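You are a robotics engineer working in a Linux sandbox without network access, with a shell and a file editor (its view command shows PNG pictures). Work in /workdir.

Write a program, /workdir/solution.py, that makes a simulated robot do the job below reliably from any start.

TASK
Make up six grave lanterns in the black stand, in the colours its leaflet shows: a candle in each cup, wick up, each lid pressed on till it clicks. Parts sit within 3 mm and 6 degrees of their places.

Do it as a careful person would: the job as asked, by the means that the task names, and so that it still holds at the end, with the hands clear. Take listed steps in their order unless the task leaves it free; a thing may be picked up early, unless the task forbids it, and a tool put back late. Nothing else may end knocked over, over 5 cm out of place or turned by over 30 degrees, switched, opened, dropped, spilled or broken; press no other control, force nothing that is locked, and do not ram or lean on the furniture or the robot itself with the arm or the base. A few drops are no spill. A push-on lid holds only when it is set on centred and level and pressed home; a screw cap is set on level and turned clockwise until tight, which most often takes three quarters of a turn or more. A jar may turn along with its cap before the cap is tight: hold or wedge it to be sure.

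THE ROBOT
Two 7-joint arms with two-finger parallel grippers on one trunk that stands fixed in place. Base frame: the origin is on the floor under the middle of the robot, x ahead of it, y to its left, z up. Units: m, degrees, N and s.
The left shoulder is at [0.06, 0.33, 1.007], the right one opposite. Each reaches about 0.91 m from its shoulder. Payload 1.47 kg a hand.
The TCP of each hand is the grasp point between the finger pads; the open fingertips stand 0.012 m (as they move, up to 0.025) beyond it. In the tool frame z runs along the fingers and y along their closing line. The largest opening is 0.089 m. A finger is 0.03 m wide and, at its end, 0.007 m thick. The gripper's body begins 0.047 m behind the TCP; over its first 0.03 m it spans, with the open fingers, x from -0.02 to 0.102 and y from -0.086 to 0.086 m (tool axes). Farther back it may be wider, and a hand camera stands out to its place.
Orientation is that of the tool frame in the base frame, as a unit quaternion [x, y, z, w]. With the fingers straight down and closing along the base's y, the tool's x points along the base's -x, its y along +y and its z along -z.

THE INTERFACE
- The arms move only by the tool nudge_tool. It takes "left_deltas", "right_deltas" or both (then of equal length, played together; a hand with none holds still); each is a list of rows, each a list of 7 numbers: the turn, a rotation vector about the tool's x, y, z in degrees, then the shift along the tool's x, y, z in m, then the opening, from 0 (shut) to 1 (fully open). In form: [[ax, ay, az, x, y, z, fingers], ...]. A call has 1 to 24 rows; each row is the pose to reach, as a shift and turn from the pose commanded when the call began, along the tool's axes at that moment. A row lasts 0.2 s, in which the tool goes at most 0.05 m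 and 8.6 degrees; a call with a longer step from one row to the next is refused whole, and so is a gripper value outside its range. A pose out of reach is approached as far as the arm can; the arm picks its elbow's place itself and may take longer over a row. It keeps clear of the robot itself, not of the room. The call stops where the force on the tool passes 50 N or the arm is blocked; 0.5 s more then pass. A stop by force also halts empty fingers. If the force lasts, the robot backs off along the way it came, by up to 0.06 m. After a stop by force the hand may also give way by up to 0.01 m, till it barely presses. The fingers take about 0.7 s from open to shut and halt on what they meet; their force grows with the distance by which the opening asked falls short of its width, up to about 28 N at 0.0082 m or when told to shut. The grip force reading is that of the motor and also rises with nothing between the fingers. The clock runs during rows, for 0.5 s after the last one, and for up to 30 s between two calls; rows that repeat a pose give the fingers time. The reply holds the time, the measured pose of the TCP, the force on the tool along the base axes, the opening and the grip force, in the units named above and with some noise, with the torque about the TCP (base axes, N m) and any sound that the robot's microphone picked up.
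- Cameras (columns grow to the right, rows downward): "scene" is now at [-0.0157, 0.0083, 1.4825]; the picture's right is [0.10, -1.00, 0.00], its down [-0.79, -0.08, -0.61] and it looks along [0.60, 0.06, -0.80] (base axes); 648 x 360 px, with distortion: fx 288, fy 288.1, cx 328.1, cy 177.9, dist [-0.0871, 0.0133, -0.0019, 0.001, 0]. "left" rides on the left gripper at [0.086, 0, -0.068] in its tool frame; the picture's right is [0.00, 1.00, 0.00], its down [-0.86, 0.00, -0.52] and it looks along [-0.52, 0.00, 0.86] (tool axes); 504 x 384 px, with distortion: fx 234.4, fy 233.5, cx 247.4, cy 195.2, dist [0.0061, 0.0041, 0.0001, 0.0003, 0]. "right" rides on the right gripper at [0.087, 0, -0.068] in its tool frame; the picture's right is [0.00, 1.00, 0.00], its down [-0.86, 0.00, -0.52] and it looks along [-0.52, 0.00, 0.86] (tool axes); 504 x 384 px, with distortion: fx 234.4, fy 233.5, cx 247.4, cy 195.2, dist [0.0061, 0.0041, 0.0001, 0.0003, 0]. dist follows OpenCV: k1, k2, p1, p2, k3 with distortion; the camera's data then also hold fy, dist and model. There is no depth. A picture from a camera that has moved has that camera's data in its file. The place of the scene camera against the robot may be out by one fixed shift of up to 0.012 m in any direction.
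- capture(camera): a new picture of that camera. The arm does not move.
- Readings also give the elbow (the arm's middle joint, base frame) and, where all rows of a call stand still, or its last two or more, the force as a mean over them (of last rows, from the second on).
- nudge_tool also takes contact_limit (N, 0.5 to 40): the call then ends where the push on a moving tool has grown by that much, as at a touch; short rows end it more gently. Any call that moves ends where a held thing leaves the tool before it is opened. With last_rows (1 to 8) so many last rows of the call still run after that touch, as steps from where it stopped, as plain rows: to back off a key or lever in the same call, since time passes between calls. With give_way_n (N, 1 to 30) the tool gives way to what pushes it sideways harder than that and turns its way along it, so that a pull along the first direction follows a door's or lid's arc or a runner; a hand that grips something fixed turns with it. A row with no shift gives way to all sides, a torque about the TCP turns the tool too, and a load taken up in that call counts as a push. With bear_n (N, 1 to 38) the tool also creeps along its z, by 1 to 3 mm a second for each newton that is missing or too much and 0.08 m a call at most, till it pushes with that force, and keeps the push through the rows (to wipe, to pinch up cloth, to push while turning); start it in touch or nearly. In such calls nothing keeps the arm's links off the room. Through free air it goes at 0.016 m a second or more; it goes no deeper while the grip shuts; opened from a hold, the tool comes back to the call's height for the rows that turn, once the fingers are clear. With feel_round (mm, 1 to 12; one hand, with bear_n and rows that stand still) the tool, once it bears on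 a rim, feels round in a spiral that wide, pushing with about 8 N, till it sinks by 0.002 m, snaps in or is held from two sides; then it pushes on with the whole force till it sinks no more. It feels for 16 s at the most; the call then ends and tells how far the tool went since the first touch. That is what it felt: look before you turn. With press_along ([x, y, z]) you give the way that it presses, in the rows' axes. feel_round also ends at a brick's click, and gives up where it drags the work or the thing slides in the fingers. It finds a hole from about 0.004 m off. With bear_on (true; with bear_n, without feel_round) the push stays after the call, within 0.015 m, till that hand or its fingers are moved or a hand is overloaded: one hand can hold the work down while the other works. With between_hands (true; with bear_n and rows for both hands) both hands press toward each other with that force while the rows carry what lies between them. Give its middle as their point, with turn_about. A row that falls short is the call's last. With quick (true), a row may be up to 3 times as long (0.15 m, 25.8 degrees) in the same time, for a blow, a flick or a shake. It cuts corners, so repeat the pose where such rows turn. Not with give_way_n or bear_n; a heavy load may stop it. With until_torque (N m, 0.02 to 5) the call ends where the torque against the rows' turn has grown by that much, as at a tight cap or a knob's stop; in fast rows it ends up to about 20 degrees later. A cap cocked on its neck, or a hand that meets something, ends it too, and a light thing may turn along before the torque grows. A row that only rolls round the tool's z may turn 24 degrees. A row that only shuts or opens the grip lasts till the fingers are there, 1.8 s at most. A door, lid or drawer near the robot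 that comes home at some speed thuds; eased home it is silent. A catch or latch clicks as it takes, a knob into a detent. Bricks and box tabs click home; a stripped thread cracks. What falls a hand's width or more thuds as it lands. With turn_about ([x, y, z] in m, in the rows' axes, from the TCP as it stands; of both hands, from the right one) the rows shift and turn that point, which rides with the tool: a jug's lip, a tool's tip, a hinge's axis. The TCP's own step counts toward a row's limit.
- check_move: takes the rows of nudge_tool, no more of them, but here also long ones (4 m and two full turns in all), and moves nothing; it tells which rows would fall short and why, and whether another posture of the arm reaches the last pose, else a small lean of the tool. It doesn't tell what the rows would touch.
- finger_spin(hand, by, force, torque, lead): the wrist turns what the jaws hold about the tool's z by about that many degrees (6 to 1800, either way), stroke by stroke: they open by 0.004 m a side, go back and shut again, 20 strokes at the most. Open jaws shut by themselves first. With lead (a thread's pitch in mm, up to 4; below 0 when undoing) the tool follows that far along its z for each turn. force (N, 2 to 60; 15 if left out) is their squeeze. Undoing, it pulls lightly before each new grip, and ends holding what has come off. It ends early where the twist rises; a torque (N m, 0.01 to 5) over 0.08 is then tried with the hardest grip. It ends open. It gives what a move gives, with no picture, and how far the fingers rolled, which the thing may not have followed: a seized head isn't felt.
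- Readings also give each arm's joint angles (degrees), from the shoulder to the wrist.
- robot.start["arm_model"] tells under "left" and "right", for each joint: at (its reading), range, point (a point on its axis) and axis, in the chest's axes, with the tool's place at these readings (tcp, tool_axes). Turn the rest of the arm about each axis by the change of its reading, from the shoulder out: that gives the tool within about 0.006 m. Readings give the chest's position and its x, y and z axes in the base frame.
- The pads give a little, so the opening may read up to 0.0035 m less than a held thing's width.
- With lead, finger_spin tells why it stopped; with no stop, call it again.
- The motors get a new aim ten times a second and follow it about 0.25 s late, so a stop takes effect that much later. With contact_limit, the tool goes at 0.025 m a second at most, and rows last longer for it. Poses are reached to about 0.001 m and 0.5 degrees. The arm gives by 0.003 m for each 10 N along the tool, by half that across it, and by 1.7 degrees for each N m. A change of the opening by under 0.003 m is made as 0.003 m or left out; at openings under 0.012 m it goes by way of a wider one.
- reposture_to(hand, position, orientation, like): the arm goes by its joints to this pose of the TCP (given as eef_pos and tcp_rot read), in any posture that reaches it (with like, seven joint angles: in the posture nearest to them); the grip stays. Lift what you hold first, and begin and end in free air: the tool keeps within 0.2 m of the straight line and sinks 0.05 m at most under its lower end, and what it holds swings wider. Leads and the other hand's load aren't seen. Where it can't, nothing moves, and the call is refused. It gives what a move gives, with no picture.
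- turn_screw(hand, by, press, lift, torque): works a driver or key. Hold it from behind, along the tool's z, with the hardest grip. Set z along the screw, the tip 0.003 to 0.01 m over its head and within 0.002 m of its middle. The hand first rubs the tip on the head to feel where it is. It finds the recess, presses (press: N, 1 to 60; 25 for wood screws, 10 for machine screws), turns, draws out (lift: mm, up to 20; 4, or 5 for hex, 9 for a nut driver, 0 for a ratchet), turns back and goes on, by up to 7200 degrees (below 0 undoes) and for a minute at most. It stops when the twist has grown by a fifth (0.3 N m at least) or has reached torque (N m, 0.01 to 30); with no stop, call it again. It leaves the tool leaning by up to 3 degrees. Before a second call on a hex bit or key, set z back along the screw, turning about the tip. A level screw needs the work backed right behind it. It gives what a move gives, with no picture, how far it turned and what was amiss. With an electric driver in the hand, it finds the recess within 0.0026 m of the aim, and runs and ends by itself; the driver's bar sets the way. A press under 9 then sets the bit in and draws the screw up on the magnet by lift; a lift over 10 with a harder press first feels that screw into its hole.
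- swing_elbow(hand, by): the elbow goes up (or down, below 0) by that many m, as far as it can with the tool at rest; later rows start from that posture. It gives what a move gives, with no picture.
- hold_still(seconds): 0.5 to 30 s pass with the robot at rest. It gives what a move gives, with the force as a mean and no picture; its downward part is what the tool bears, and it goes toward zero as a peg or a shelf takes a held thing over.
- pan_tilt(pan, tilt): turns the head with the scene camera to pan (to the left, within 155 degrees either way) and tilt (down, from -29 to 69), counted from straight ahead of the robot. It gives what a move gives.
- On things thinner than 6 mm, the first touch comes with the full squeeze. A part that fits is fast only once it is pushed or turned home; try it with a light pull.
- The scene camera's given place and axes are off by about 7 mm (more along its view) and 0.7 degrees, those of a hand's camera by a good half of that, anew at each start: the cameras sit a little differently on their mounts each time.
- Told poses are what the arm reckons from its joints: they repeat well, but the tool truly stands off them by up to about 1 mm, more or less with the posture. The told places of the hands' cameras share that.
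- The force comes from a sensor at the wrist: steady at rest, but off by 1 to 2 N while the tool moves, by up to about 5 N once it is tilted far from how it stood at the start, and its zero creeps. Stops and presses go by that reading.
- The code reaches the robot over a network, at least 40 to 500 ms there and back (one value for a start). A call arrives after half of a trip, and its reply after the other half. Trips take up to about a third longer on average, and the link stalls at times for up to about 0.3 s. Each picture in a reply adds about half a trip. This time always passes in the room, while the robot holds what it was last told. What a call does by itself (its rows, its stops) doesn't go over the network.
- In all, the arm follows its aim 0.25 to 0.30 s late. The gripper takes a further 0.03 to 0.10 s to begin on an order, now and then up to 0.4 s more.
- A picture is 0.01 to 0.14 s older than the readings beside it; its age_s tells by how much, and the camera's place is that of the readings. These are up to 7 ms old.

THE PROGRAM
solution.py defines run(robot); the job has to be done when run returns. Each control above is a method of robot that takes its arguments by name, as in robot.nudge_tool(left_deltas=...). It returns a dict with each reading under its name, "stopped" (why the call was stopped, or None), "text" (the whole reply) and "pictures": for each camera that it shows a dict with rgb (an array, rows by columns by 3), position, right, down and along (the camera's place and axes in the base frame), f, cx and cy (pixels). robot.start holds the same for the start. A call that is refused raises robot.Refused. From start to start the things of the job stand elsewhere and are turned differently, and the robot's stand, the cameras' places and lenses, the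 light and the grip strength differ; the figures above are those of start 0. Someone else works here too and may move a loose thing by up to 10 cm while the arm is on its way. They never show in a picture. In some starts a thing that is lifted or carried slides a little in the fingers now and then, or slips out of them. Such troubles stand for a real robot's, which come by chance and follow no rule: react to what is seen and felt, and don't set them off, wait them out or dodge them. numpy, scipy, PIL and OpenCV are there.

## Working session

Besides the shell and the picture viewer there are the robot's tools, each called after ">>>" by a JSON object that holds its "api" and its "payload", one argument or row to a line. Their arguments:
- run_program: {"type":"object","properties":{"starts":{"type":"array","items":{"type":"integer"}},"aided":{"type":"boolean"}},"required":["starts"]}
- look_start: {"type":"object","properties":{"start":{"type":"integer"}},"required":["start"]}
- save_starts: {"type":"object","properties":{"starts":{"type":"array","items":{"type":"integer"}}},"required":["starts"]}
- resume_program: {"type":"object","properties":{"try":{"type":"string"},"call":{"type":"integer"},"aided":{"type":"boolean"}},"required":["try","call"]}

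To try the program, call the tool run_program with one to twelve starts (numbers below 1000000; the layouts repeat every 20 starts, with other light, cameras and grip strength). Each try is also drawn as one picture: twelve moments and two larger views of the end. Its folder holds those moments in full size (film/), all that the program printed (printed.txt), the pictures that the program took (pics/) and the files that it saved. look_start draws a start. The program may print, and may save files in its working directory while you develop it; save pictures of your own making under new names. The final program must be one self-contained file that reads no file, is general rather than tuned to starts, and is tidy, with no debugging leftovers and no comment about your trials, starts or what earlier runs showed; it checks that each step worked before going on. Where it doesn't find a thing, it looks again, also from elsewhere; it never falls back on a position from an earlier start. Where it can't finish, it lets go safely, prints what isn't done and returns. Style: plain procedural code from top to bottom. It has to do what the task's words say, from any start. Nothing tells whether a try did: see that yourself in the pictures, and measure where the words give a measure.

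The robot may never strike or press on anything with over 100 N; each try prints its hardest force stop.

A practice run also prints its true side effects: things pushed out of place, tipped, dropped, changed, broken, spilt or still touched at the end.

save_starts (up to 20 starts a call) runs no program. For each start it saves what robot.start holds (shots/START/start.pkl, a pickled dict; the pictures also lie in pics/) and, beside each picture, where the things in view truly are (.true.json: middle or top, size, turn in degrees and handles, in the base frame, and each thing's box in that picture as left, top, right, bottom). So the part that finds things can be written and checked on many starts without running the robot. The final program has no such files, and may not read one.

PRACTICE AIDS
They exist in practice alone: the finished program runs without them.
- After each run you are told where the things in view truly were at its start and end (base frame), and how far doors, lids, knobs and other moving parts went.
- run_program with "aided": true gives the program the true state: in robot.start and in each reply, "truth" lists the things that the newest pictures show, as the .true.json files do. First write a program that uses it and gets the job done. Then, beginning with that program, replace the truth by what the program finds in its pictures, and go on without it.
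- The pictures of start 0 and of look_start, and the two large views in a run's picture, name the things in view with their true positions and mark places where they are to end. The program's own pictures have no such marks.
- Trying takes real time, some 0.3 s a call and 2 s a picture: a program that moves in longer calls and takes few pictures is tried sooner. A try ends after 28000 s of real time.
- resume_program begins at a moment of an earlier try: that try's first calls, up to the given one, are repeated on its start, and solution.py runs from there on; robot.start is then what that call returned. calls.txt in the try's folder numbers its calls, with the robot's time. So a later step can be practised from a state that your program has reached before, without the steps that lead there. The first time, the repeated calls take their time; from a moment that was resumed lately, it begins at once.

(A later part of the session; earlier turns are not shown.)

```bash
cd /workdir/dev; wc -l p*.py dbg.py x1.py; cat p6_job.py
```

```text
   47 p1_head.py
  191 p2_move.py
  267 p35_parts.py
  254 p3_see.py
  196 p4_plan.py
  138 p5_round.py
  371 p6_job.py
   91 dbg.py
   22 x1.py
 1577 total


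# ---------------------------------------------------------------- taking and placing

CLOSE_REACHES = (0.008, 0.006, 0.004, 0.003, 0.002)
PROBES = 0.0015 * np.array([(0, 0, 0), (1, 0, 0), (-1, 0, 0), (0, 1, 0), (0, -1, 0), (2, 0, 0), (-2, 0, 0),
                            (1.3, 1.3, 0), (-1.3, 1.3, 0), (-1.3, -1.3, 0), (1.3, -1.3, 0), (3, 0, 0), (-3, 0, 0)])


def without(parts, part):
    return [other for other in parts if other is not part]


def sight(job, picture, part, reaches=CLOSE_REACHES):
    """A resting part as a close picture shows it near where it is believed to be, or None."""
    others = without(resting_parts(job), part)
    seen = fit_part([picture], part, resting_freedom(part), reaches, others)
    score, share = match(picture, seen, unhidden(picture, seen, others))
    return seen if score > 0.45 and share > 0.3 else None


def hold(job, hand, part):
    place, axes = tool_pose(job, hand)
    job["held"][hand] = shifted(part, -axes.T @ place, axes.T)


def holding(job, hand):
    part = job["held"][hand]
    return bool(part) and job["reading"][hand + "_opening"] > job["opening"][hand] + 0.002


def pick_up(job, hand, part, axes):
    """Take a loose part, looking at it from above and again before the fingers shut; tells whether it is held."""
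    kind, place = part["kind"], grasp_place(job, part, axes)
    lift = max(job["table"] + 0.115 - place[2], 0.065)
    job["opening"][hand] = WIDTH[kind] + PLAY_TAKE
    failure = [*part.get("failed", ()), (hand, heading_lean(axes)[1])]
    if not travel(job, hand, place + lift * UP, axes, [(place, axes)]):
        part["failed"] = failure
        return False
    picture = take_picture(job, hand)
    seen = sight(job, picture, part, (0.02, 0.014, *CLOSE_REACHES))
    if not seen:
        job["loose"] = without(job["loose"], part)
        look_around(job, hand, place)
        return False
    part.update(seen)
    if part.get("fell") and upright(part) and kind != "lid" and top_mark(picture, part) < 1:
        part.update(flipped(part))
        return False
    aim, place = place, grasp_place(job, part, axes)
    if np.linalg.norm(place - aim) > 0.008 or abs(part["axis"] @ axes[:, 1]) > 0.15:
        return False
    settle(job, hand, place + lift * UP, axes)
    if follow(job, hand, [(place, axes)], step=0.005, contact_limit=5) and settle(job, hand, place, axes):
        seen = sight(job, take_picture(job, hand), part)
        if seen and np.linalg.norm(middle(seen) - middle(part)) < 0.004:
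            if abs(set_fingers(job, hand, WIDTH[kind] - SQUEEZE[kind]) - WIDTH[kind]) < 0.0035:
                job["loose"] = without(job["loose"], part)
                hold(job, hand, part)
                return rise(job, hand, 0.07) and holding(job, hand)
            set_fingers(job, hand, WIDTH[kind] + PLAY_TAKE)
    part["failed"] = failure
    rise(job, hand, place[2] + lift - tool_pose(job, hand)[0][2])
    return False


def look_past_load(job, hand):
    """A picture with the held part masked out, after seeing in it whether that part has slid in the fingers."""
    picture = take_picture(job, hand)
    part = shifted(job["held"][hand], *picture["tool"])
    freedom = held_freedom(part, *picture["tool"])
    fits = [fit_part([picture], part, scale * freedom, (*wide, *CLOSE_REACHES)) for scale, wide in ((1, ()), (3, (0.016, 0.016, 0.012)))]
    scores = [match(picture, fit, picture["clear"])[0] for fit in fits]
    seen = fits[scores[1] > scores[0] + 0.1]
    if max(scores) > 0.45 and (np.linalg.norm(middle(seen) - middle(part)) > 0.002 or seen["axis"] @ part["axis"] < 0.9992):
        hold(job, hand, seen)
    picture["clear"] = picture["clear"] * (1 - shadow(picture, [surface(seen)], 3))
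    return picture


def carrying_pose(job, hand, foot, axes):
    """The tool pose nearest to axes that holds the part upright with its foot at a place."""
    held = job["held"][hand]
    axes = tilting(axes @ held["axis"]).T @ axes
    return foot - axes @ held["foot"], axes


def let_go(job, hand):
    kind, job["held"][hand] = job["held"][hand]["kind"], None
    set_fingers(job, hand, WIDTH[kind] + PLAY_LEAVE)
    rise(job, hand, HEIGHT[kind] - TIP_HEIGHT[kind] + 0.03)


def lower_in(job, hand, base, axes):
    """Lower the held part into the ring or cup, or onto the cup, at base; where it meets a rim, try beside that."""
    kind = job["held"][hand]["kind"]
    goal, axes = carrying_pose(job, hand, base + SEAT_HEIGHT[kind] * UP, axes)
    over = goal + (MOUTH_HEIGHT[kind] - SEAT_HEIGHT[kind] + 0.005) * UP
    if kind == "candle":
        tips = np.vstack([finger[0] for finger in finger_blocks(WIDTH[kind])]) @ axes[2]
        goal[2] = base[2] + HEIGHT["cup"] - tips.min() + 0.004
    if not follow(job, hand, [(np.r_[over[:2], max(tool_pose(job, hand)[0][2], over[2])], axes), (over, axes)], step=0.015):
        return False
    for probe in PROBES @ attitude(heading_lean(axes)[0], 0).T:
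        if not (holding(job, hand) and settle(job, hand, over + probe, axes)):
            return False
        follow(job, hand, [(goal + probe - 0.004 * UP, axes)], step=0.002, contact_limit=5)
        if tool_pose(job, hand)[0][2] < goal[2] + 0.0035:
            return True
        follow(job, hand, [(over + probe, axes)], step=0.008)
    return False


def seated(job, pictures, part, least=0.35):
    """Whether the pictures show a part level and in its place at the top of a seat's stack."""
    if part["kind"] == "candle":
        disc = part["foot"] + HEIGHT["candle"] * UP + 0.011 * circle(16)
        return np.median([sample(picture["white"], project(picture, disc)).mean() for picture in pictures]) > 0.8
    others = resting_parts(job)
    seen = fit_part(pictures, part, np.diag([0.002, 0.002, 0.003, 0.03, 0.03, 0]), CLOSE_REACHES, others)
    return (agreement(pictures, seen, others, 0.25) > least and seen["axis"][2] > 0.995
            and np.linalg.norm(middle(seen) - middle(part)) < 0.0045)


def locate_seat(job, pictures, seat):
    """Where the pictures show a seat's floor to be, by its ring or by what stands in it; None if they don't."""
    stack = job["stacks"][seat]
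    if stack:
        mark, others = stack[2 if len(stack) == 3 else 0], resting_parts(job)
        seen = fit_part(pictures, mark, resting_freedom(mark), CLOSE_REACHES, others)
        return np.r_[seen["foot"][:2], seat_place(job, seat)[2]] if agreement(pictures, seen, others, 0.25) > 0.35 else None
    chosen, stand = np.repeat(np.arange(len(SEATS)) == seat, 28), job["stand"].copy()
    for reach in (12, 7, 4, 3):
        traces = [trace_rings(picture, stand, reach) for picture in pictures]
        stand[:2] += 0.01 * least_squares(lambda shift: np.concatenate([shift] + [
            soften(misfit(picture, ring_points(stand) + [*0.01 * shift, 0], trace)[chosen], reach / 4)
            for picture, trace in zip(pictures, traces)]), np.zeros(2)).x
    if max(ring_share(picture, stand, chosen) for picture in pictures) < 0.5:
        return None
    return seat_place(job, seat) + (stand - job["stand"])[:3]


def move_stand(job, stand):
    job["stand"] = stand
    for seat, stack in enumerate(job["stacks"]):
        for part in stack:
            part["foot"] = seat_place(job, seat) + SEAT_HEIGHT[part["kind"]] * UP


def inspect_stand(job):
    """Look at the stand from several sides: follow it if it has moved, and strike off what isn't in its place."""
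    hand = HANDS[int(job["stand"][1] < 0)]
    pictures = views_of(job, hand, job["stand"][:3] + 0.08 * UP, ((0.27, 0, 30), (0.27, -50, 15), (0.27, 50, 15)))
    job["doubt"] = False
    for _ in range(2 * bool(pictures)):
        found = {seat: locate_seat(job, pictures, seat) for seat in range(len(SEATS))}
        seats = [seat for seat, place in found.items() if place is not None]
        if len(seats) > 3:
            break
        move_stand(job, search_stand(job, pictures, [job["table"]]))
    else:
        return
    places = np.array([found[seat] for seat in seats])
    move_stand(job, least_squares(lambda stand: soften(stand[:3] + SEATS[seats] @ turn("z", stand[3]).T - places, 0.001).ravel() * 1000,
                                  job["stand"]).x)
    for seat, stack in enumerate(job["stacks"]):
        while stack and not seated(job, pictures, stack[-1]):
            stack.pop()
        for colour in set(LAYERS[seat][len(stack):][:1]) & set(missing(job)):
            part = new_part(colour, seat_place(job, seat) + SEAT_HEIGHT[KIND[colour]] * UP)
            stack += [part] * bool(seated(job, pictures, part, SURE))
    review(job, pictures)
    for colour in set(missing(job)):
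        part = find_stray(job, pictures, colour)
        if part and part["score"] > 0.5:
            job["loose"].append(dict(part, fell=True, stray=True))


def put_in(job, hand, seat, axes):
    """Carry the held part to a seat, look where that is, and leave the part in it; tells whether it sits there."""
    held = job["held"][hand]
    place, axes = carrying_pose(job, hand, seat_place(job, seat) + (MOUTH_HEIGHT[held["kind"]] + 0.005) * UP, axes)
    short = place - 0.04 * unit(np.cross(UP, axes[:, 1])) + 0.02 * UP
    for _ in range(20):
        short[2] += 0.005 * (room_at(job, surface(shifted(held, short, axes), 8)).min() < 0.018)
    if not (travel(job, hand, short, axes, [(place, axes)]) and holding(job, hand)):
        return False
    base = locate_seat(job, [look_past_load(job, hand)], seat)
    if base is None or np.linalg.norm(base - seat_place(job, seat)) > 0.005:
        job["doubt"] = True
        return False
    job["heard"] = ""
    if not lower_in(job, hand, base, axes):
        rise(job, hand, 0.02)
        return False
    let_go(job, hand)
    part = new_part(held["colour"], base + SEAT_HEIGHT[held["kind"]] * UP)
    job["stacks"][seat].append(part)
    part["clicked"] = clicked(job)
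    job["doubt"] = not seated(job, [take_picture(job, hand)], part)
    return True


def clicked(job):
    return "snap" in job["heard"] or "click" in job["heard"]


def press_lid(job, stack):
    """Press on the top of a lid with shut fingers, harder each time, till it clicks."""
    lid = stack[-1]
    lid["tries"] = lid.get("tries", 0) + 1
    hand, place, axes = press_pose(job, lid["foot"] + HEIGHT["lid"] * UP, stack)
    job["opening"][hand] = 0.0
    if not travel(job, hand, place + 0.03 * UP, axes, [(place, axes)]):
        return
    set_fingers(job, hand, 0.0)
    job["heard"] = ""
    if settle(job, hand, place + 0.010 * UP, axes):
        touched = not follow(job, hand, [(place - 0.005 * UP, axes)], step=0.002, contact_limit=4)
        if touched and tool_pose(job, hand)[0][2] < place[2] + 0.004:
            for force in (15, 25, 38):
                if not clicked(job):
                    send(job, hand, np.zeros((8, 6)), bear_n=force, press_along=(-axes[2]).tolist())
    follow(job, hand, [(place + 0.04 * UP, axes)], step=0.015)
    lid["clicked"] = clicked(job)
    job["doubt"] = not clicked(job)


# ---------------------------------------------------------------- putting right what has gone astray

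def set_down(job, hand):
    """Leave the held part on a free spot of the table, upright if the grip allows it; tells whether that worked."""
    for place, axes in resting_poses(job, hand):
        if holding(job, hand) and travel(job, hand, place + 0.05 * UP, axes, [(place, axes)]):
            planned = shifted(job["held"][hand], place, axes)
            look_past_load(job, hand)
            held = job["held"][hand]
            if upright(planned):
                place, axes = carrying_pose(job, hand, planned["foot"], axes)
            if follow(job, hand, [(place + 0.025 * UP, axes)], step=0.015):
                follow(job, hand, [(place - 0.01 * UP, axes)], step=0.003, contact_limit=4)
                let_go(job, hand)
                job["loose"].append(dict(planned, axis=UP if upright(planned) else planned["axis"],
                                         failed=(), stray=False, handy=True))
                return True
    return False


def recover(job, hand):
    """Put away what the hand holds, or look for it if it has slipped out."""
    if job["held"][hand] and not set_down(job, hand) and not holding(job, hand):
        job["held"][hand], place = None, tool_pose(job, hand)[0]
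        rise(job, hand, 0.05)
        look_around(job, hand, place)
        job["doubt"] = job["doubt"] or bool(missing(job))


def hand_over(job, giver):
    """Pass a part that is held by its foot to the other hand, which takes it by its top."""
    taker, meeting = OTHER[giver], np.array([0.45, 0.0, SURVEY_HEIGHT - 0.03])
    kind = job["held"][giver]["kind"]
    ways = {hand: [(meeting + [0, 0.16 * SIDE[hand], 0], attitude(-90 * SIDE[hand], lean)) for lean in (10, 90)]
            for hand in HANDS}
    ways[taker].append((ways[taker][1][0], ways[taker][1][1] @ turn("z", 90 * SIDE[giver])))
    park(job, giver)
    job["opening"][taker] = WIDTH[kind] + 0.025
    job["out"].update(HANDS)
    if holding(job, giver) and follow(job, giver, [*ways[giver], (meeting, ways[giver][1][1])]):
        look_past_load(job, giver)
        part = shifted(job["held"][giver], *tool_pose(job, giver))
        axes = ways[taker][2][1]
        axes = axes @ tilting(-part["axis"] @ axes)
        place = part["foot"] + (TIP_HEIGHT[kind] + fingertip(WIDTH[kind])) * part["axis"]
        back = (place + 0.07 * part["axis"], axes)
        if reachable(job, taker, [*ways[taker], (place, axes)]):
            if follow(job, taker, [*ways[taker], back]) and follow(job, taker, [(place, axes)], step=0.004, contact_limit=5):
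                hold(job, taker, part)
                taken = abs(set_fingers(job, taker, WIDTH[kind] - SQUEEZE[kind]) - WIDTH[kind]) < 0.0035
                empty = giver if taken else taker
                job["held"][empty] = None
                set_fingers(job, empty, WIDTH[kind] + 0.025)
            follow(job, taker, [back], step=0.015)
            follow(job, taker, [*ways[taker][::-1], rest_pose(taker)])
    follow(job, giver, ways[giver][:1])
    for hand in HANDS:
        park(job, hand)


def make_handy(job, part):
    """Bring a part that has fallen or is awkward to take nearer to standing upright on a free spot."""
    part["tries"] = part.get("tries", 0) + 1
    if abs(part["axis"][2]) < 0.99 and part["kind"] != "lid" and not part.get("ends known"):
        hand, pose, guess = end_view(job, part)
        job["opening"][hand] = FULL_OPENING
        if travel(job, hand, *pose):
            part.update(guess)
            picture = take_picture(job, hand)
            seen = sight(job, picture, part, (0.014, *CLOSE_REACHES))
            if seen:
                part.update(seen if top_mark(picture, seen) > 1 else flipped(seen), **{"ends known": True})
    cost, hand, axes = choose_grip(job, part)
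    if cost < 2 * TOO_COSTLY and pick_up(job, hand, part, axes) and job["held"][hand]["axis"][2] > 0.95:
        hand_over(job, hand)
    for hand in HANDS:
        recover(job, hand)


# ---------------------------------------------------------------- the job

def next_move(job):
    """The next move of the first step of the leaflet for which there are open seats and parts, or None."""
    for layer, seats in STEPS:
        seats = [seat for seat in seats if len(job["stacks"][seat]) == layer]
        move = choose_move(job, layer, seats) if seats else None
        if move:
            return move
    return None


def assemble(job):
    """Each time round, do the most pressing thing: look, press, put right, or place the next part."""
    searches, checked = 0, False
    for _ in range(80):
        if any(job["held"].values()):
            return
        unpressed = [stack for stack in job["stacks"] if len(stack) == 3 and not stack[2].get("clicked")
                     and stack[2].get("tries", 0) < 3]
        astray = [part for part in job["loose"] if (part.get("stray") or not upright(part)) and part.get("tries", 0) < 6]
        searches = searches if missing(job) else 0
        if job["doubt"]:
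            inspect_stand(job)
        elif missing(job) and searches < len(SPREADS):
            review(job, fly_over(job, SPREADS[searches]))
            searches += 1
        elif astray:
            make_handy(job, astray[0])
        elif unpressed:
            press_lid(job, unpressed[0])
        elif move := next_move(job):
            hand, part, checked = move["hand"], move["part"], False
            if move["cost"] > TOO_COSTLY and not part.get("handy") and part.get("tries", 0) < 3:
                make_handy(job, part)
            elif move["cost"] > 3 * TOO_COSTLY:
                return
            elif not (pick_up(job, hand, part, move["take"]) and put_in(job, hand, move["seat"], move["leave"])):
                recover(job, hand)
        elif checked:
            return
        else:
            job["doubt"] = checked = True


def report(job):
    undone = []
    for seat, stack in enumerate(job["stacks"]):
        lacks = [f"{PATTERN[seat]} cup", "candle", "lid"][len(stack):] or ["the click of its lid"] * (not stack[-1].get("clicked"))
        if lacks:
            undone.append(f"lantern {seat % 3 + 1} of the {('upper', 'lower')[seat // 3]} tier lacks {', '.join(lacks)}")
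    print("Not done: " + "; ".join(undone) + "." if undone else "All six lanterns are made up, and each lid clicked.")


def run(robot):
    job = {"robot": robot, "reading": robot.start, "heard": "", "out": set(), "doubt": False, "tint": {},
           "opening": dict.fromkeys(HANDS, FULL_OPENING), "held": dict.fromkeys(HANDS),
           "mount": dict.fromkeys(HANDS, np.zeros(6)), "loose": [], "stacks": [[] for _ in SEATS]}
    if survey(job):
        assemble(job)
    for hand in list(job["out"]):
        park(job, hand)
    report(job)
```

```bash
cd /workdir/dev; cat p1_head.py p2_move.py p4_plan.py
```

```text
"""Make up six grave lanterns in the two-tier stand: cups, then candles, then lids pressed home."""
import cv2
import numpy as np
from scipy import ndimage
from scipy.optimize import least_squares, linear_sum_assignment
from scipy.spatial.transform import Rotation

UP = np.array([0.0, 0.0, 1.0])
HANDS = ("left", "right")
SIDE = {"left": 1, "right": -1}
OTHER = {"left": "right", "right": "left"}
FULL_OPENING = 0.0888
CAMERA_MOUNT = np.array([0.086, 0.0, -0.068])
CAMERA_AIM = np.array([-0.42, 0.0, 0.907])

# The stand, in its own axes: x along the rows, y toward the upper tier, z up from the table.
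STAND_HALF = np.array([0.122, 0.080])
SEATS = np.array([[i * 0.080, y, z] for y, z in ((0.04, 0.046), (-0.04, 0.022)) for i in (-1, 0, 1)])
RING_HEIGHT, RING_RADIUS = 0.012, 0.0257

# The parts: outline as (radius, height) pairs, width between the pads, how far the jaws are told to go
# under that width, height of the fingertips over the part's foot, and height of that foot over the seat.
PROFILE = {
    "cup": [(0.0207, 0.0), (0.0255, 0.029), (0.0265, 0.038), (0.026, 0.047), (0.0222, 0.070)],
    "candle": [(0.0165, 0.0), (0.018, 0.002), (0.018, 0.063), (0.0175, 0.064)],
    "lid": [(0.0246, 0.0), (0.0258, 0.009), (0.0244, 0.014), (0.0207, 0.019), (0.016, 0.0235), (0.009, 0.027),
            (0.003, 0.028)],
}
HEIGHT = {kind: outline[-1][1] for kind, outline in PROFILE.items()}
RADIUS = {kind: max(r for r, _ in outline) for kind, outline in PROFILE.items()}
BRIM = {"cup": 0.0195, "candle": 0.0178}
WIDTH = {"cup": 0.052, "candle": 0.036, "lid": 0.0505}
SQUEEZE = {"cup": 0.006, "candle": 0.009, "lid": 0.009}
TIP_HEIGHT = {"cup": 0.024, "candle": 0.047, "lid": 0.0015}
WAIST = {"cup": 0.038, "candle": 0.046, "lid": 0.008}
SEAT_HEIGHT = {"cup": 0.0, "candle": 0.004, "lid": 0.063}
MOUTH_HEIGHT = {"cup": RING_HEIGHT, "candle": 0.070, "lid": 0.070}
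KIND = {"red": "cup", "blue": "cup", "yellow": "cup", "white": "candle", "gold": "lid"}

# The leaflet: the colour of the cup in each seat, and its steps as (layer, seats).
PATTERN = ("red", "blue", "red", "yellow", "red", "yellow")
LAYERS = [(colour, "white", "gold") for colour in PATTERN]
STEPS = ((0, range(3)), (0, range(3, 6)), (1, range(6)), (2, range(6)))

# The grid over the table on which other things are mapped, and how many cells high these are taken to be.
MAP_CORNER, MAP_CELL, MAP_SHAPE = (0.20, -0.80), 0.008, (118, 200, 46)
LEAST_LEVELS, MOST_LEVELS = 12, 41


# ---------------------------------------------------------------- moving

def unit(v):
    return v / np.linalg.norm(v, axis=-1, keepdims=True)


def turn(axis, degrees):
    return Rotation.from_euler(axis, degrees, degrees=True).as_matrix()


def attitude(heading, lean):
    """Tool axes with the camera's side toward heading and the fingers leaning that way from straight down."""
    h, a = np.broadcast_arrays(np.radians(heading), np.radians(lean))
    x = np.stack([np.cos(h) * np.cos(a), np.sin(h) * np.cos(a), np.sin(a)], -1)
    y = np.stack([np.sin(h), -np.cos(h), 0 * h], -1)
    return np.stack([x, y, np.cross(x, y)], -1)


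def heading_lean(axes):
    return np.degrees([np.arctan2(axes[0, 1], -axes[1, 1]), np.arctan2(axes[2, 0], -axes[2, 2])])


def shoulder(hand):
    return np.array([0.06, 0.33 * SIDE[hand], 1.007])


def bearing(hand, point):
    way = point - shoulder(hand)
    return np.degrees(np.arctan2(way[..., 1], way[..., 0]))


def tool_pose(job, hand):
    reading = job["reading"]
    return np.array(reading[hand + "_eef_pos"]), Rotation.from_quat(reading[hand + "_tcp_rot"]).as_matrix()


def fingertip(opening):
    """How far the fingertips stand beyond the TCP."""
    return np.sqrt(0.055 ** 2 - (opening / 2 - 0.0092) ** 2) - 0.030


def note(job, reply):
    job["reading"] = reply
    job["heard"] += str(reply.get("heard", ""))
    return not reply["stopped"]


def send(job, hand, steps, **options):
    """Play rows of turn and shift with the present grip; tells whether they ran to their end."""
    grip = float(np.clip(job["opening"][hand] / FULL_OPENING, 0, 1))
    rows = [[*map(float, step), grip] for step in steps]
    return note(job, job["robot"].nudge_tool(**{hand + "_deltas": rows}, **options))


def set_fingers(job, hand, opening):
    job["opening"][hand] = opening
    send(job, hand, np.zeros((3, 6)))
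    return job["reading"][hand + "_opening"]


def steps_to(poses, place, axes):
    return [[*Rotation.from_matrix(axes.T @ a).as_rotvec(degrees=True), *(axes.T @ (p - place))] for p, a in poses]


def follow(job, hand, poses, step=0.035, **options):
    """Go through poses in straight lines, easing in and out of each; tells whether nothing stopped the hand."""
    place, axes = tool_pose(job, hand)
    track = [(place, axes)]
    for goal, goal_axes in poses:
        swing = Rotation.from_matrix(axes.T @ goal_axes).as_rotvec()
        count = int(np.ceil(max(np.linalg.norm(goal - place) / step, np.degrees(np.linalg.norm(swing)) / 6, 1)))
        for share in np.arange(1, count + 1) / count:
            share -= 0.3 * np.sin(2 * np.pi * share) / (2 * np.pi)
            track.append((place + share * (goal - place), axes @ Rotation.from_rotvec(share * swing).as_matrix()))
        place, axes = goal, goal_axes
    track.append(track[-1])
    for first in range(1, len(track), 24):
        if not send(job, hand, steps_to(track[first:first + 24], *track[first - 1]), **options):
            return False
    return True


def settle(job, hand, place, axes):
    """Bring the tool exactly to a pose close by; tells whether it got there."""
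    for _ in range(4):
        now, now_axes = tool_pose(job, hand)
        miss = (now - place) * [1, 1, 0.4]
        if np.linalg.norm(miss) < 0.0004 and np.abs(now_axes - axes).max() < 0.007:
            return True
        if not follow(job, hand, [(place, axes)], step=0.015):
            return False
    return np.linalg.norm(tool_pose(job, hand)[0] - place) < 0.002


# ---------------------------------------------------------------- room for the hand and reach of the arm

def block(xs, ys, zs):
    return np.stack(np.meshgrid(xs, ys, zs), -1).reshape(-1, 3)


def finger_blocks(opening):
    """Points on the tip, the pad and the link of each finger, in tool axes."""
    y, z = opening / 2, fingertip(opening)
    across = np.linspace(-0.015, 0.015, 5)
    knuckle, joint = np.array([0, y + 0.015, z - 0.040]), np.array([0, 0.057 + 0.66 * y, -0.030 - 0.8 * y])
    link = np.linspace(knuckle, joint, 5)
    one = [block(across, [y, y + 0.007], [z]), block(across, [y, y + 0.013], z - np.linspace(0.010, 0.040, 4)),
           np.vstack([link + [x, 0, 0] for x in (-0.012, 0.012)])]
    return [[piece * [1, side, 1] for piece in one] for side in (1, -1)]


def hand_points(opening):
    """Points on the outside of the hand in tool axes, and the room that each should have."""
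    fingers = np.vstack([piece for finger in finger_blocks(opening) for piece in finger])
    body = np.vstack([
        block(np.linspace(-0.025, 0.025, 3), np.linspace(-0.052, 0.052, 5), [-0.047]),
        block([-0.036, 0.036], np.linspace(-0.052, 0.052, 4), [-0.09, -0.13, -0.17, -0.21, -0.25]),
        block([-0.058], [-0.016, 0.016], [-0.082, -0.118]),
        np.array([[x, y, z] for y in (-0.014, 0.014)
                  for x, z in ((0.06, -0.10), (0.08, -0.075), (0.10, -0.062), (0.115, -0.083))])])
    return np.vstack([fingers, body]), np.r_[np.full(len(fingers), 0.007), np.full(len(body), 0.018)]


def middle(part):
    return part["foot"] + part["axis"] * HEIGHT[part["kind"]] / 2


def upright(part):
    return part["axis"][2] > 0.99


def resting_parts(job):
    return job["loose"] + [part for stack in job["stacks"] for part in stack]


def shifted(part, place, axes):
    """A part given in a frame that stands at place with these axes."""
    return dict(part, foot=place + axes @ part["foot"], axis=axes @ part["axis"])


def column_gap(beside, above):
    return np.hypot(np.maximum(beside, 0), np.maximum(above, 0)) + np.minimum(np.maximum(beside, above), 0)


def room_at(job, points, skip=()):
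    """Distance from points to the stand, the parts but those in skip, and whatever else is on the table."""
    cells = (points - [*MAP_CORNER, job["table"]]) / MAP_CELL
    room = ndimage.map_coordinates(job["clutter"], np.moveaxis(cells, -1, 0), order=1, mode="nearest")
    local = (points - job["stand"][:3]) @ turn("z", job["stand"][3])
    for seat in SEATS[[1, 4]]:
        out = np.abs(local[..., :2] - seat[:2]) - STAND_HALF * [1, 0.5]
        room = np.minimum(room, column_gap(column_gap(out[..., 0], out[..., 1]), local[..., 2] - seat[2] - RING_HEIGHT))
    for part in resting_parts(job):
        if not any(part is other for other in skip):
            kind, centre = part["kind"], middle(part)
            radius = RADIUS[kind] if abs(part["axis"][2]) > 0.9 else max(RADIUS[kind], HEIGHT[kind] / 2)
            top = centre[2] + max(HEIGHT[kind] / 2 * abs(part["axis"][2]), RADIUS[kind] * (1 - part["axis"][2] ** 2))
            beside = np.hypot(points[..., 0] - centre[0], points[..., 1] - centre[1]) - radius
            room = np.minimum(room, column_gap(beside, points[..., 2] - top))
    return room


def crowding(job, places, axes, opening, skip=()):
    """Cost of tool poses for coming near things: 0 with room to spare, 10 where the hand would touch."""
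    points, wanted = hand_points(opening)
    points = places[..., None, :] + points @ np.swapaxes(axes, -1, -2)
    room = room_at(job, points, skip)
    room = np.where(wanted > 0.01, np.minimum(room, points[..., 2] - job["table"]), room)
    share = (room / wanted).min(-1)
    return 10 * np.maximum(1 - share, 0) ** 2 + 0.3 * np.clip(2 - share, 0, 1)


def strain(hand, places, axes):
    """Cost of tool poses for the arm: high when it is stretched or folded, or its wrist straight or wound up."""
    along = axes[..., 2]
    flange = places - 0.247 * along - shoulder(hand)
    forearm = unit(flange)
    for _ in range(3):
        wrist = flange - 0.076 * unit(forearm - along * (forearm * along).sum(-1, keepdims=True) + 1e-9)
        span = np.linalg.norm(wrist, axis=-1, keepdims=True)
        out = wrist / span
        dip = np.arccos(np.clip((span ** 2 + 0.351 ** 2 - 0.298 ** 2) / (2 * span * 0.351), -1, 1)) + 0.222
        forearm = out * np.cos(dip) - unit(UP - out * out[..., 2:]) * np.sin(dip)
    bend = np.degrees(np.arccos(np.clip((forearm * along).sum(-1), -1, 1)))
    beyond = (np.cross(forearm, along) * unit(np.cross(out, UP))).sum(-1)
    span = span[..., 0]
    return ((np.maximum(span - 0.620, 0) / 0.012) ** 2 + 1000 * np.maximum(span - 0.642, 0)
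            + (np.maximum(0.21 - span, 0) / 0.02) ** 2 + (np.maximum(28 - bend, 0) / 8) ** 2
            + (np.maximum(beyond, 0) / 0.15) ** 2)


# ---------------------------------------------------------------- choosing grips and ways

SWINGS = np.arange(-130, 131, 10.0)
LEANS = np.arange(0, 51, 5.0)
LEAN_COST = {"cup": (LEANS / 40) ** 2, "candle": (LEANS / 40) ** 2, "lid": (LEANS / 16) ** 2}
PLAY_TAKE, PLAY_LEAVE = 0.014, 0.008
RIGHTING_LEANS = (-52, 68)
TOO_COSTLY = 6.0


def seat_place(job, seat):
    return job["stand"][:3] + turn("z", job["stand"][3]) @ SEATS[seat]


def grip_place(kind, foot, axes):
    """Where the TCP goes to hold an upright part; a leaning pad meets it nearer to its lower corner."""
    rise = axes[..., 2, 0]
    cross = -0.008 * np.clip(rise / 0.42, -1, 1)
    height = TIP_HEIGHT[kind] + 0.015 * np.abs(rise) + cross * rise
    return foot + height[..., None] * UP - cross[..., None] * axes[..., 0] - fingertip(WIDTH[kind]) * axes[..., 2]


def grasp_place(job, part, axes):
    """Where the TCP goes to take a part as it stands or lies."""
    if upright(part):
        return grip_place(part["kind"], part["foot"], axes)
    kind = part["kind"]
    place = part["foot"] + WAIST[kind] * part["axis"] - (fingertip(WIDTH[kind]) - 0.011) * axes[..., 2]
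    lowest = place[..., 2] + fingertip(WIDTH[kind]) * axes[..., 2, 2] - 0.015 * np.abs(axes[..., 2, 0])
    return place + np.maximum(job["table"] + 0.0025 - lowest, 0)[..., None] * UP


def grip_table(job, hand, kind, foot, play, lift, skip):
    """For each lean, the best heading for holding an upright part at foot, and its cost."""
    headings = bearing(hand, foot) + SWINGS
    axes = attitude(headings[None, :], LEANS[:, None])
    places = grip_place(kind, foot, axes)
    cost = (crowding(job, places, axes, WIDTH[kind] + play, skip) + (SWINGS / 110) ** 2
            + np.maximum(strain(hand, places, axes), strain(hand, places + lift * UP, axes)))
    return cost.min(1), headings[cost.argmin(1)]


def setbacks(part, hand, leans):
    """Cost of taking a part in much the way that has failed before."""
    return sum(3 * (hand == other) * np.exp(-((leans - lean) / 8) ** 2) for other, lean in part.get("failed", ()))


def take_table(job, hand, part):
    cost, headings = grip_table(job, hand, part["kind"], part["foot"], PLAY_TAKE, 0.07, [part])
    return cost + setbacks(part, hand, LEANS), headings


def seat_table(job, hand, kind, seat):
    foot = seat_place(job, seat) + max(SEAT_HEIGHT[kind], MOUTH_HEIGHT[kind] - TIP_HEIGHT[kind] - 0.006) * UP
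    lift = seat_place(job, seat)[2] + MOUTH_HEIGHT[kind] + 0.03 - foot[2]
    return grip_table(job, hand, kind, foot, PLAY_LEAVE, lift, job["stacks"][seat])


def join_tables(kind, hand, take, leave):
    cost = take[0] + leave[0] + LEAN_COST[kind]
    best = cost.argmin()
    return {"cost": cost[best], "hand": hand, "take": attitude(take[1][best], LEANS[best]),
            "leave": attitude(leave[1][best], LEANS[best])}


def find_way(job, hand, goal, goal_axes):
    """Poses that lead up, across and down to a goal, clear of things with the hand and what it holds."""
    start, start_axes = tool_pose(job, hand)
    ends = np.array([heading_lean(start_axes), heading_lean(goal_axes)])
    for end, place in zip(ends, (start, goal)):
        end[0] = (end[0] - bearing(hand, place) + 180) % 360 - 180 + bearing(hand, place)
    points = hand_points(max(job["reading"][hand + "_opening"], job["opening"][hand]))[0][::2]
    if job["held"][hand]:
        points = np.vstack([points, surface(job["held"][hand], 8)])
    count = int(max(np.linalg.norm((goal - start)[:2]) / 0.02, np.abs(ends[1] - ends[0]).max() / 8, 2)) + 1
    share = np.linspace(0, 1, count)[:, None]
    angles = ends[0] + share * (ends[1] - ends[0])
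    axes = attitude(angles[:, 0], angles[:, 1])
    line = start + share * (goal - start)
    inward = unit((shoulder(hand) - (start + goal) / 2) * [1, 1, 0])
    best = (np.inf, None)
    for bow in (0, 0.06, -0.06, 0.13, 0.2):
        for rise in np.arange(0, 0.25, 0.015):
            cost = 8 * rise + 5 * abs(bow)
            if cost >= best[0]:
                break
            places = line + bow * np.sin(np.pi * share) * inward
            places[:, 2] = np.maximum(line[:, 2], min(start[2], goal[2]) + rise)
            room = room_at(job, places[:, None] + points @ np.swapaxes(axes, 1, 2)).min(1)
            wanted = np.full(count, 0.025)
            wanted[[0, -1]] = 0.01
            cost += 30 * np.maximum(1 - room / wanted, 0).max() ** 2 + 0.5 * strain(hand, places, axes).max()
            if cost < best[0]:
                best = (cost, places)
    keep = np.unique(np.linspace(0, count - 1, 5).round().astype(int))
    return [(best[1][i], axes[i]) for i in keep] + [(goal, goal_axes)]


def view_pose(job, hand, target, distance, swing=0, lean=25):
    """A comfortable pose, near the given swing and lean, from which the hand's camera looks at a target."""
    axes = attitude(bearing(hand, target) + SWINGS[None, :], LEANS[:, None])
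    places = target - axes @ (CAMERA_MOUNT + distance * CAMERA_AIM)
    cost = (strain(hand, places, axes) + crowding(job, places - 0.015 * UP, axes, FULL_OPENING)
            + ((SWINGS[None, :] - swing) / 20) ** 2 + ((LEANS[:, None] - lean) / 20) ** 2)
    best = np.unravel_index(cost.argmin(), cost.shape)
    return places[best], axes[best]


def lean_in_grip(axis):
    """The lean at which the tool holds a part upright whose axis lies like this in the tool's axes."""
    return np.degrees(np.arctan2(axis[..., 0], -axis[..., 2]))


def choose_grip(job, part):
    """Cost, hand and tool axes for taking a part as it rests, if possible so that it can be stood upright."""
    options, leans = [], np.arange(-35, 56, 5.0)[:, None]
    for hand in HANDS:
        toward, swings = bearing(hand, part["foot"]), SWINGS
        if abs(part["axis"][2]) < 0.99:
            along = np.degrees(np.arctan2(part["axis"][1], part["axis"][0]))
            swings = (along - toward + np.array([0, 180])) % 360 - 180
        axes = attitude(toward + swings, leans)
        places, lean = grasp_place(job, part, axes), lean_in_grip(part["axis"] @ axes)
        useful = (RIGHTING_LEANS[0] + 4 < lean) & (lean < RIGHTING_LEANS[1] - 4) | (np.abs(lean) > 168)
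        cost = (crowding(job, places, axes, WIDTH[part["kind"]] + PLAY_TAKE, [part]) + setbacks(part, hand, leans)
                + np.maximum(strain(hand, places, axes), strain(hand, places + 0.08 * UP, axes))
                + (swings / 110) ** 4 + (leans / 50) ** 2 + 3 * ~useful)
        best = np.unravel_index(cost.argmin(), cost.shape)
        options.append((cost[best], hand, axes[best]))
    return min(options, key=lambda option: option[0])


def end_view(job, part):
    """The hand and its pose for a close look at one end of a lying part, and the part with that end as its top."""
    options = []
    for hand in HANDS:
        for guess in (part, flipped(part)):
            top = guess["foot"] + HEIGHT[part["kind"]] * guess["axis"]
            axes = attitude(bearing(hand, top) + SWINGS, np.arange(-20, 71, 10.0)[:, None])
            places = top - axes @ (CAMERA_MOUNT + 0.19 * CAMERA_AIM)
            cost = (strain(hand, places, axes) + crowding(job, places - 0.01 * UP, axes, FULL_OPENING)
                    + (np.maximum(0.7 + axes @ CAMERA_AIM @ guess["axis"], 0) / 0.15) ** 2 + (SWINGS / 110) ** 2)
            best = np.unravel_index(cost.argmin(), cost.shape)
            options.append((cost[best] + 0.5 * (hand not in job["out"]), hand, (places[best], axes[best]), guess))
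    return min(options, key=lambda option: option[0])[1:]


def press_pose(job, top, skip):
    """The hand and its pose for pressing on a point with the lowest edge of the shut fingers."""
    options = []
    for hand in HANDS:
        axes = attitude(bearing(hand, top) + SWINGS[None, :], LEANS[:, None])
        places = top - fingertip(0) * axes[..., 2] + 0.014 * (LEANS[:, None, None] > 0) * axes[..., 0]
        cost = (strain(hand, places, axes) + crowding(job, places, axes, 0.0, skip) + LEAN_COST["lid"][:, None]
                + 0.1 * np.abs(axes - tool_pose(job, hand)[1]).sum((-1, -2)) + (SWINGS / 110) ** 2 + (hand not in job["out"]))
        best = np.unravel_index(cost.argmin(), cost.shape)
        options.append((cost[best], hand, places[best], axes[best]))
    return min(options, key=lambda option: option[0])[1:]


def resting_poses(job, hand):
    """The best few tool poses for leaving the held part on a free spot that is easy to reach."""
    held, spots = job["held"][hand], map_grid(job)[::3, ::3]
    room = np.minimum(job["bare"][::3, ::3], room_at(job, spots + 0.01 * UP))
    handy = np.array([0.52, job["stand"][1] + 0.1 * SIDE[hand], job["table"]])
    costs = (np.linalg.norm(spots - handy, axis=-1) / 0.25) ** 2 + (np.maximum(0.075 - room, 0) / 0.015) ** 2
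    best = np.argsort(costs, axis=None)[:30]
    spots, costs = spots.reshape(-1, 3)[best], costs.ravel()[best]
    headings = bearing(hand, spots)[:, None] + SWINGS
    lean = lean_in_grip(held["axis"])
    quarters = 0 if RIGHTING_LEANS[0] < lean < RIGHTING_LEANS[1] else round((lean - 10) / 90) or np.sign(lean)
    axes = attitude(headings, lean - 90 * quarters)
    height = RADIUS[held["kind"]] if quarters % 2 else HEIGHT[held["kind"]] / 2
    places = spots[:, None] + height * UP - axes @ middle(held)
    costs = (costs[:, None] + crowding(job, places, axes, WIDTH[held["kind"]] + PLAY_LEAVE) + (SWINGS / 110) ** 2
             + np.maximum(strain(hand, places, axes), strain(hand, places + 0.07 * UP, axes)))
    return [(places[i, costs[i].argmin()], axes[i, costs[i].argmin()]) for i in np.argsort(costs.min(1))[:12:3]]


def choose_move(job, layer, seats):
    """Share the loose parts out among the seats; gives the easiest of these moves, or None."""
    colours = [LAYERS[seat][layer] for seat in seats]
    parts = [part for part in job["loose"] if part["colour"] in colours and upright(part)]
    kind = KIND[colours[0]]
    takes = [{hand: take_table(job, hand, part) for hand in HANDS} for part in parts]
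    leaves = [{hand: seat_table(job, hand, kind, seat) for hand in HANDS} for seat in seats]
    moves, costs = {}, np.full((len(seats), len(parts)), 1e4)
    for i, j in np.ndindex(costs.shape):
        if parts[j]["colour"] == colours[i]:
            options = [join_tables(kind, hand, takes[j][hand], leaves[i][hand]) for hand in HANDS]
            moves[i, j] = dict(min(options, key=lambda move: move["cost"]), seat=seats[i], part=parts[j])
            costs[i, j] = min(moves[i, j]["cost"], 2 * TOO_COSTLY)
    shared = [moves[pair] for pair in zip(*linear_sum_assignment(costs)) if pair in moves]
    return min(shared, key=lambda move: move["cost"] + 0.5 * (move["hand"] not in job["out"]), default=None)
```

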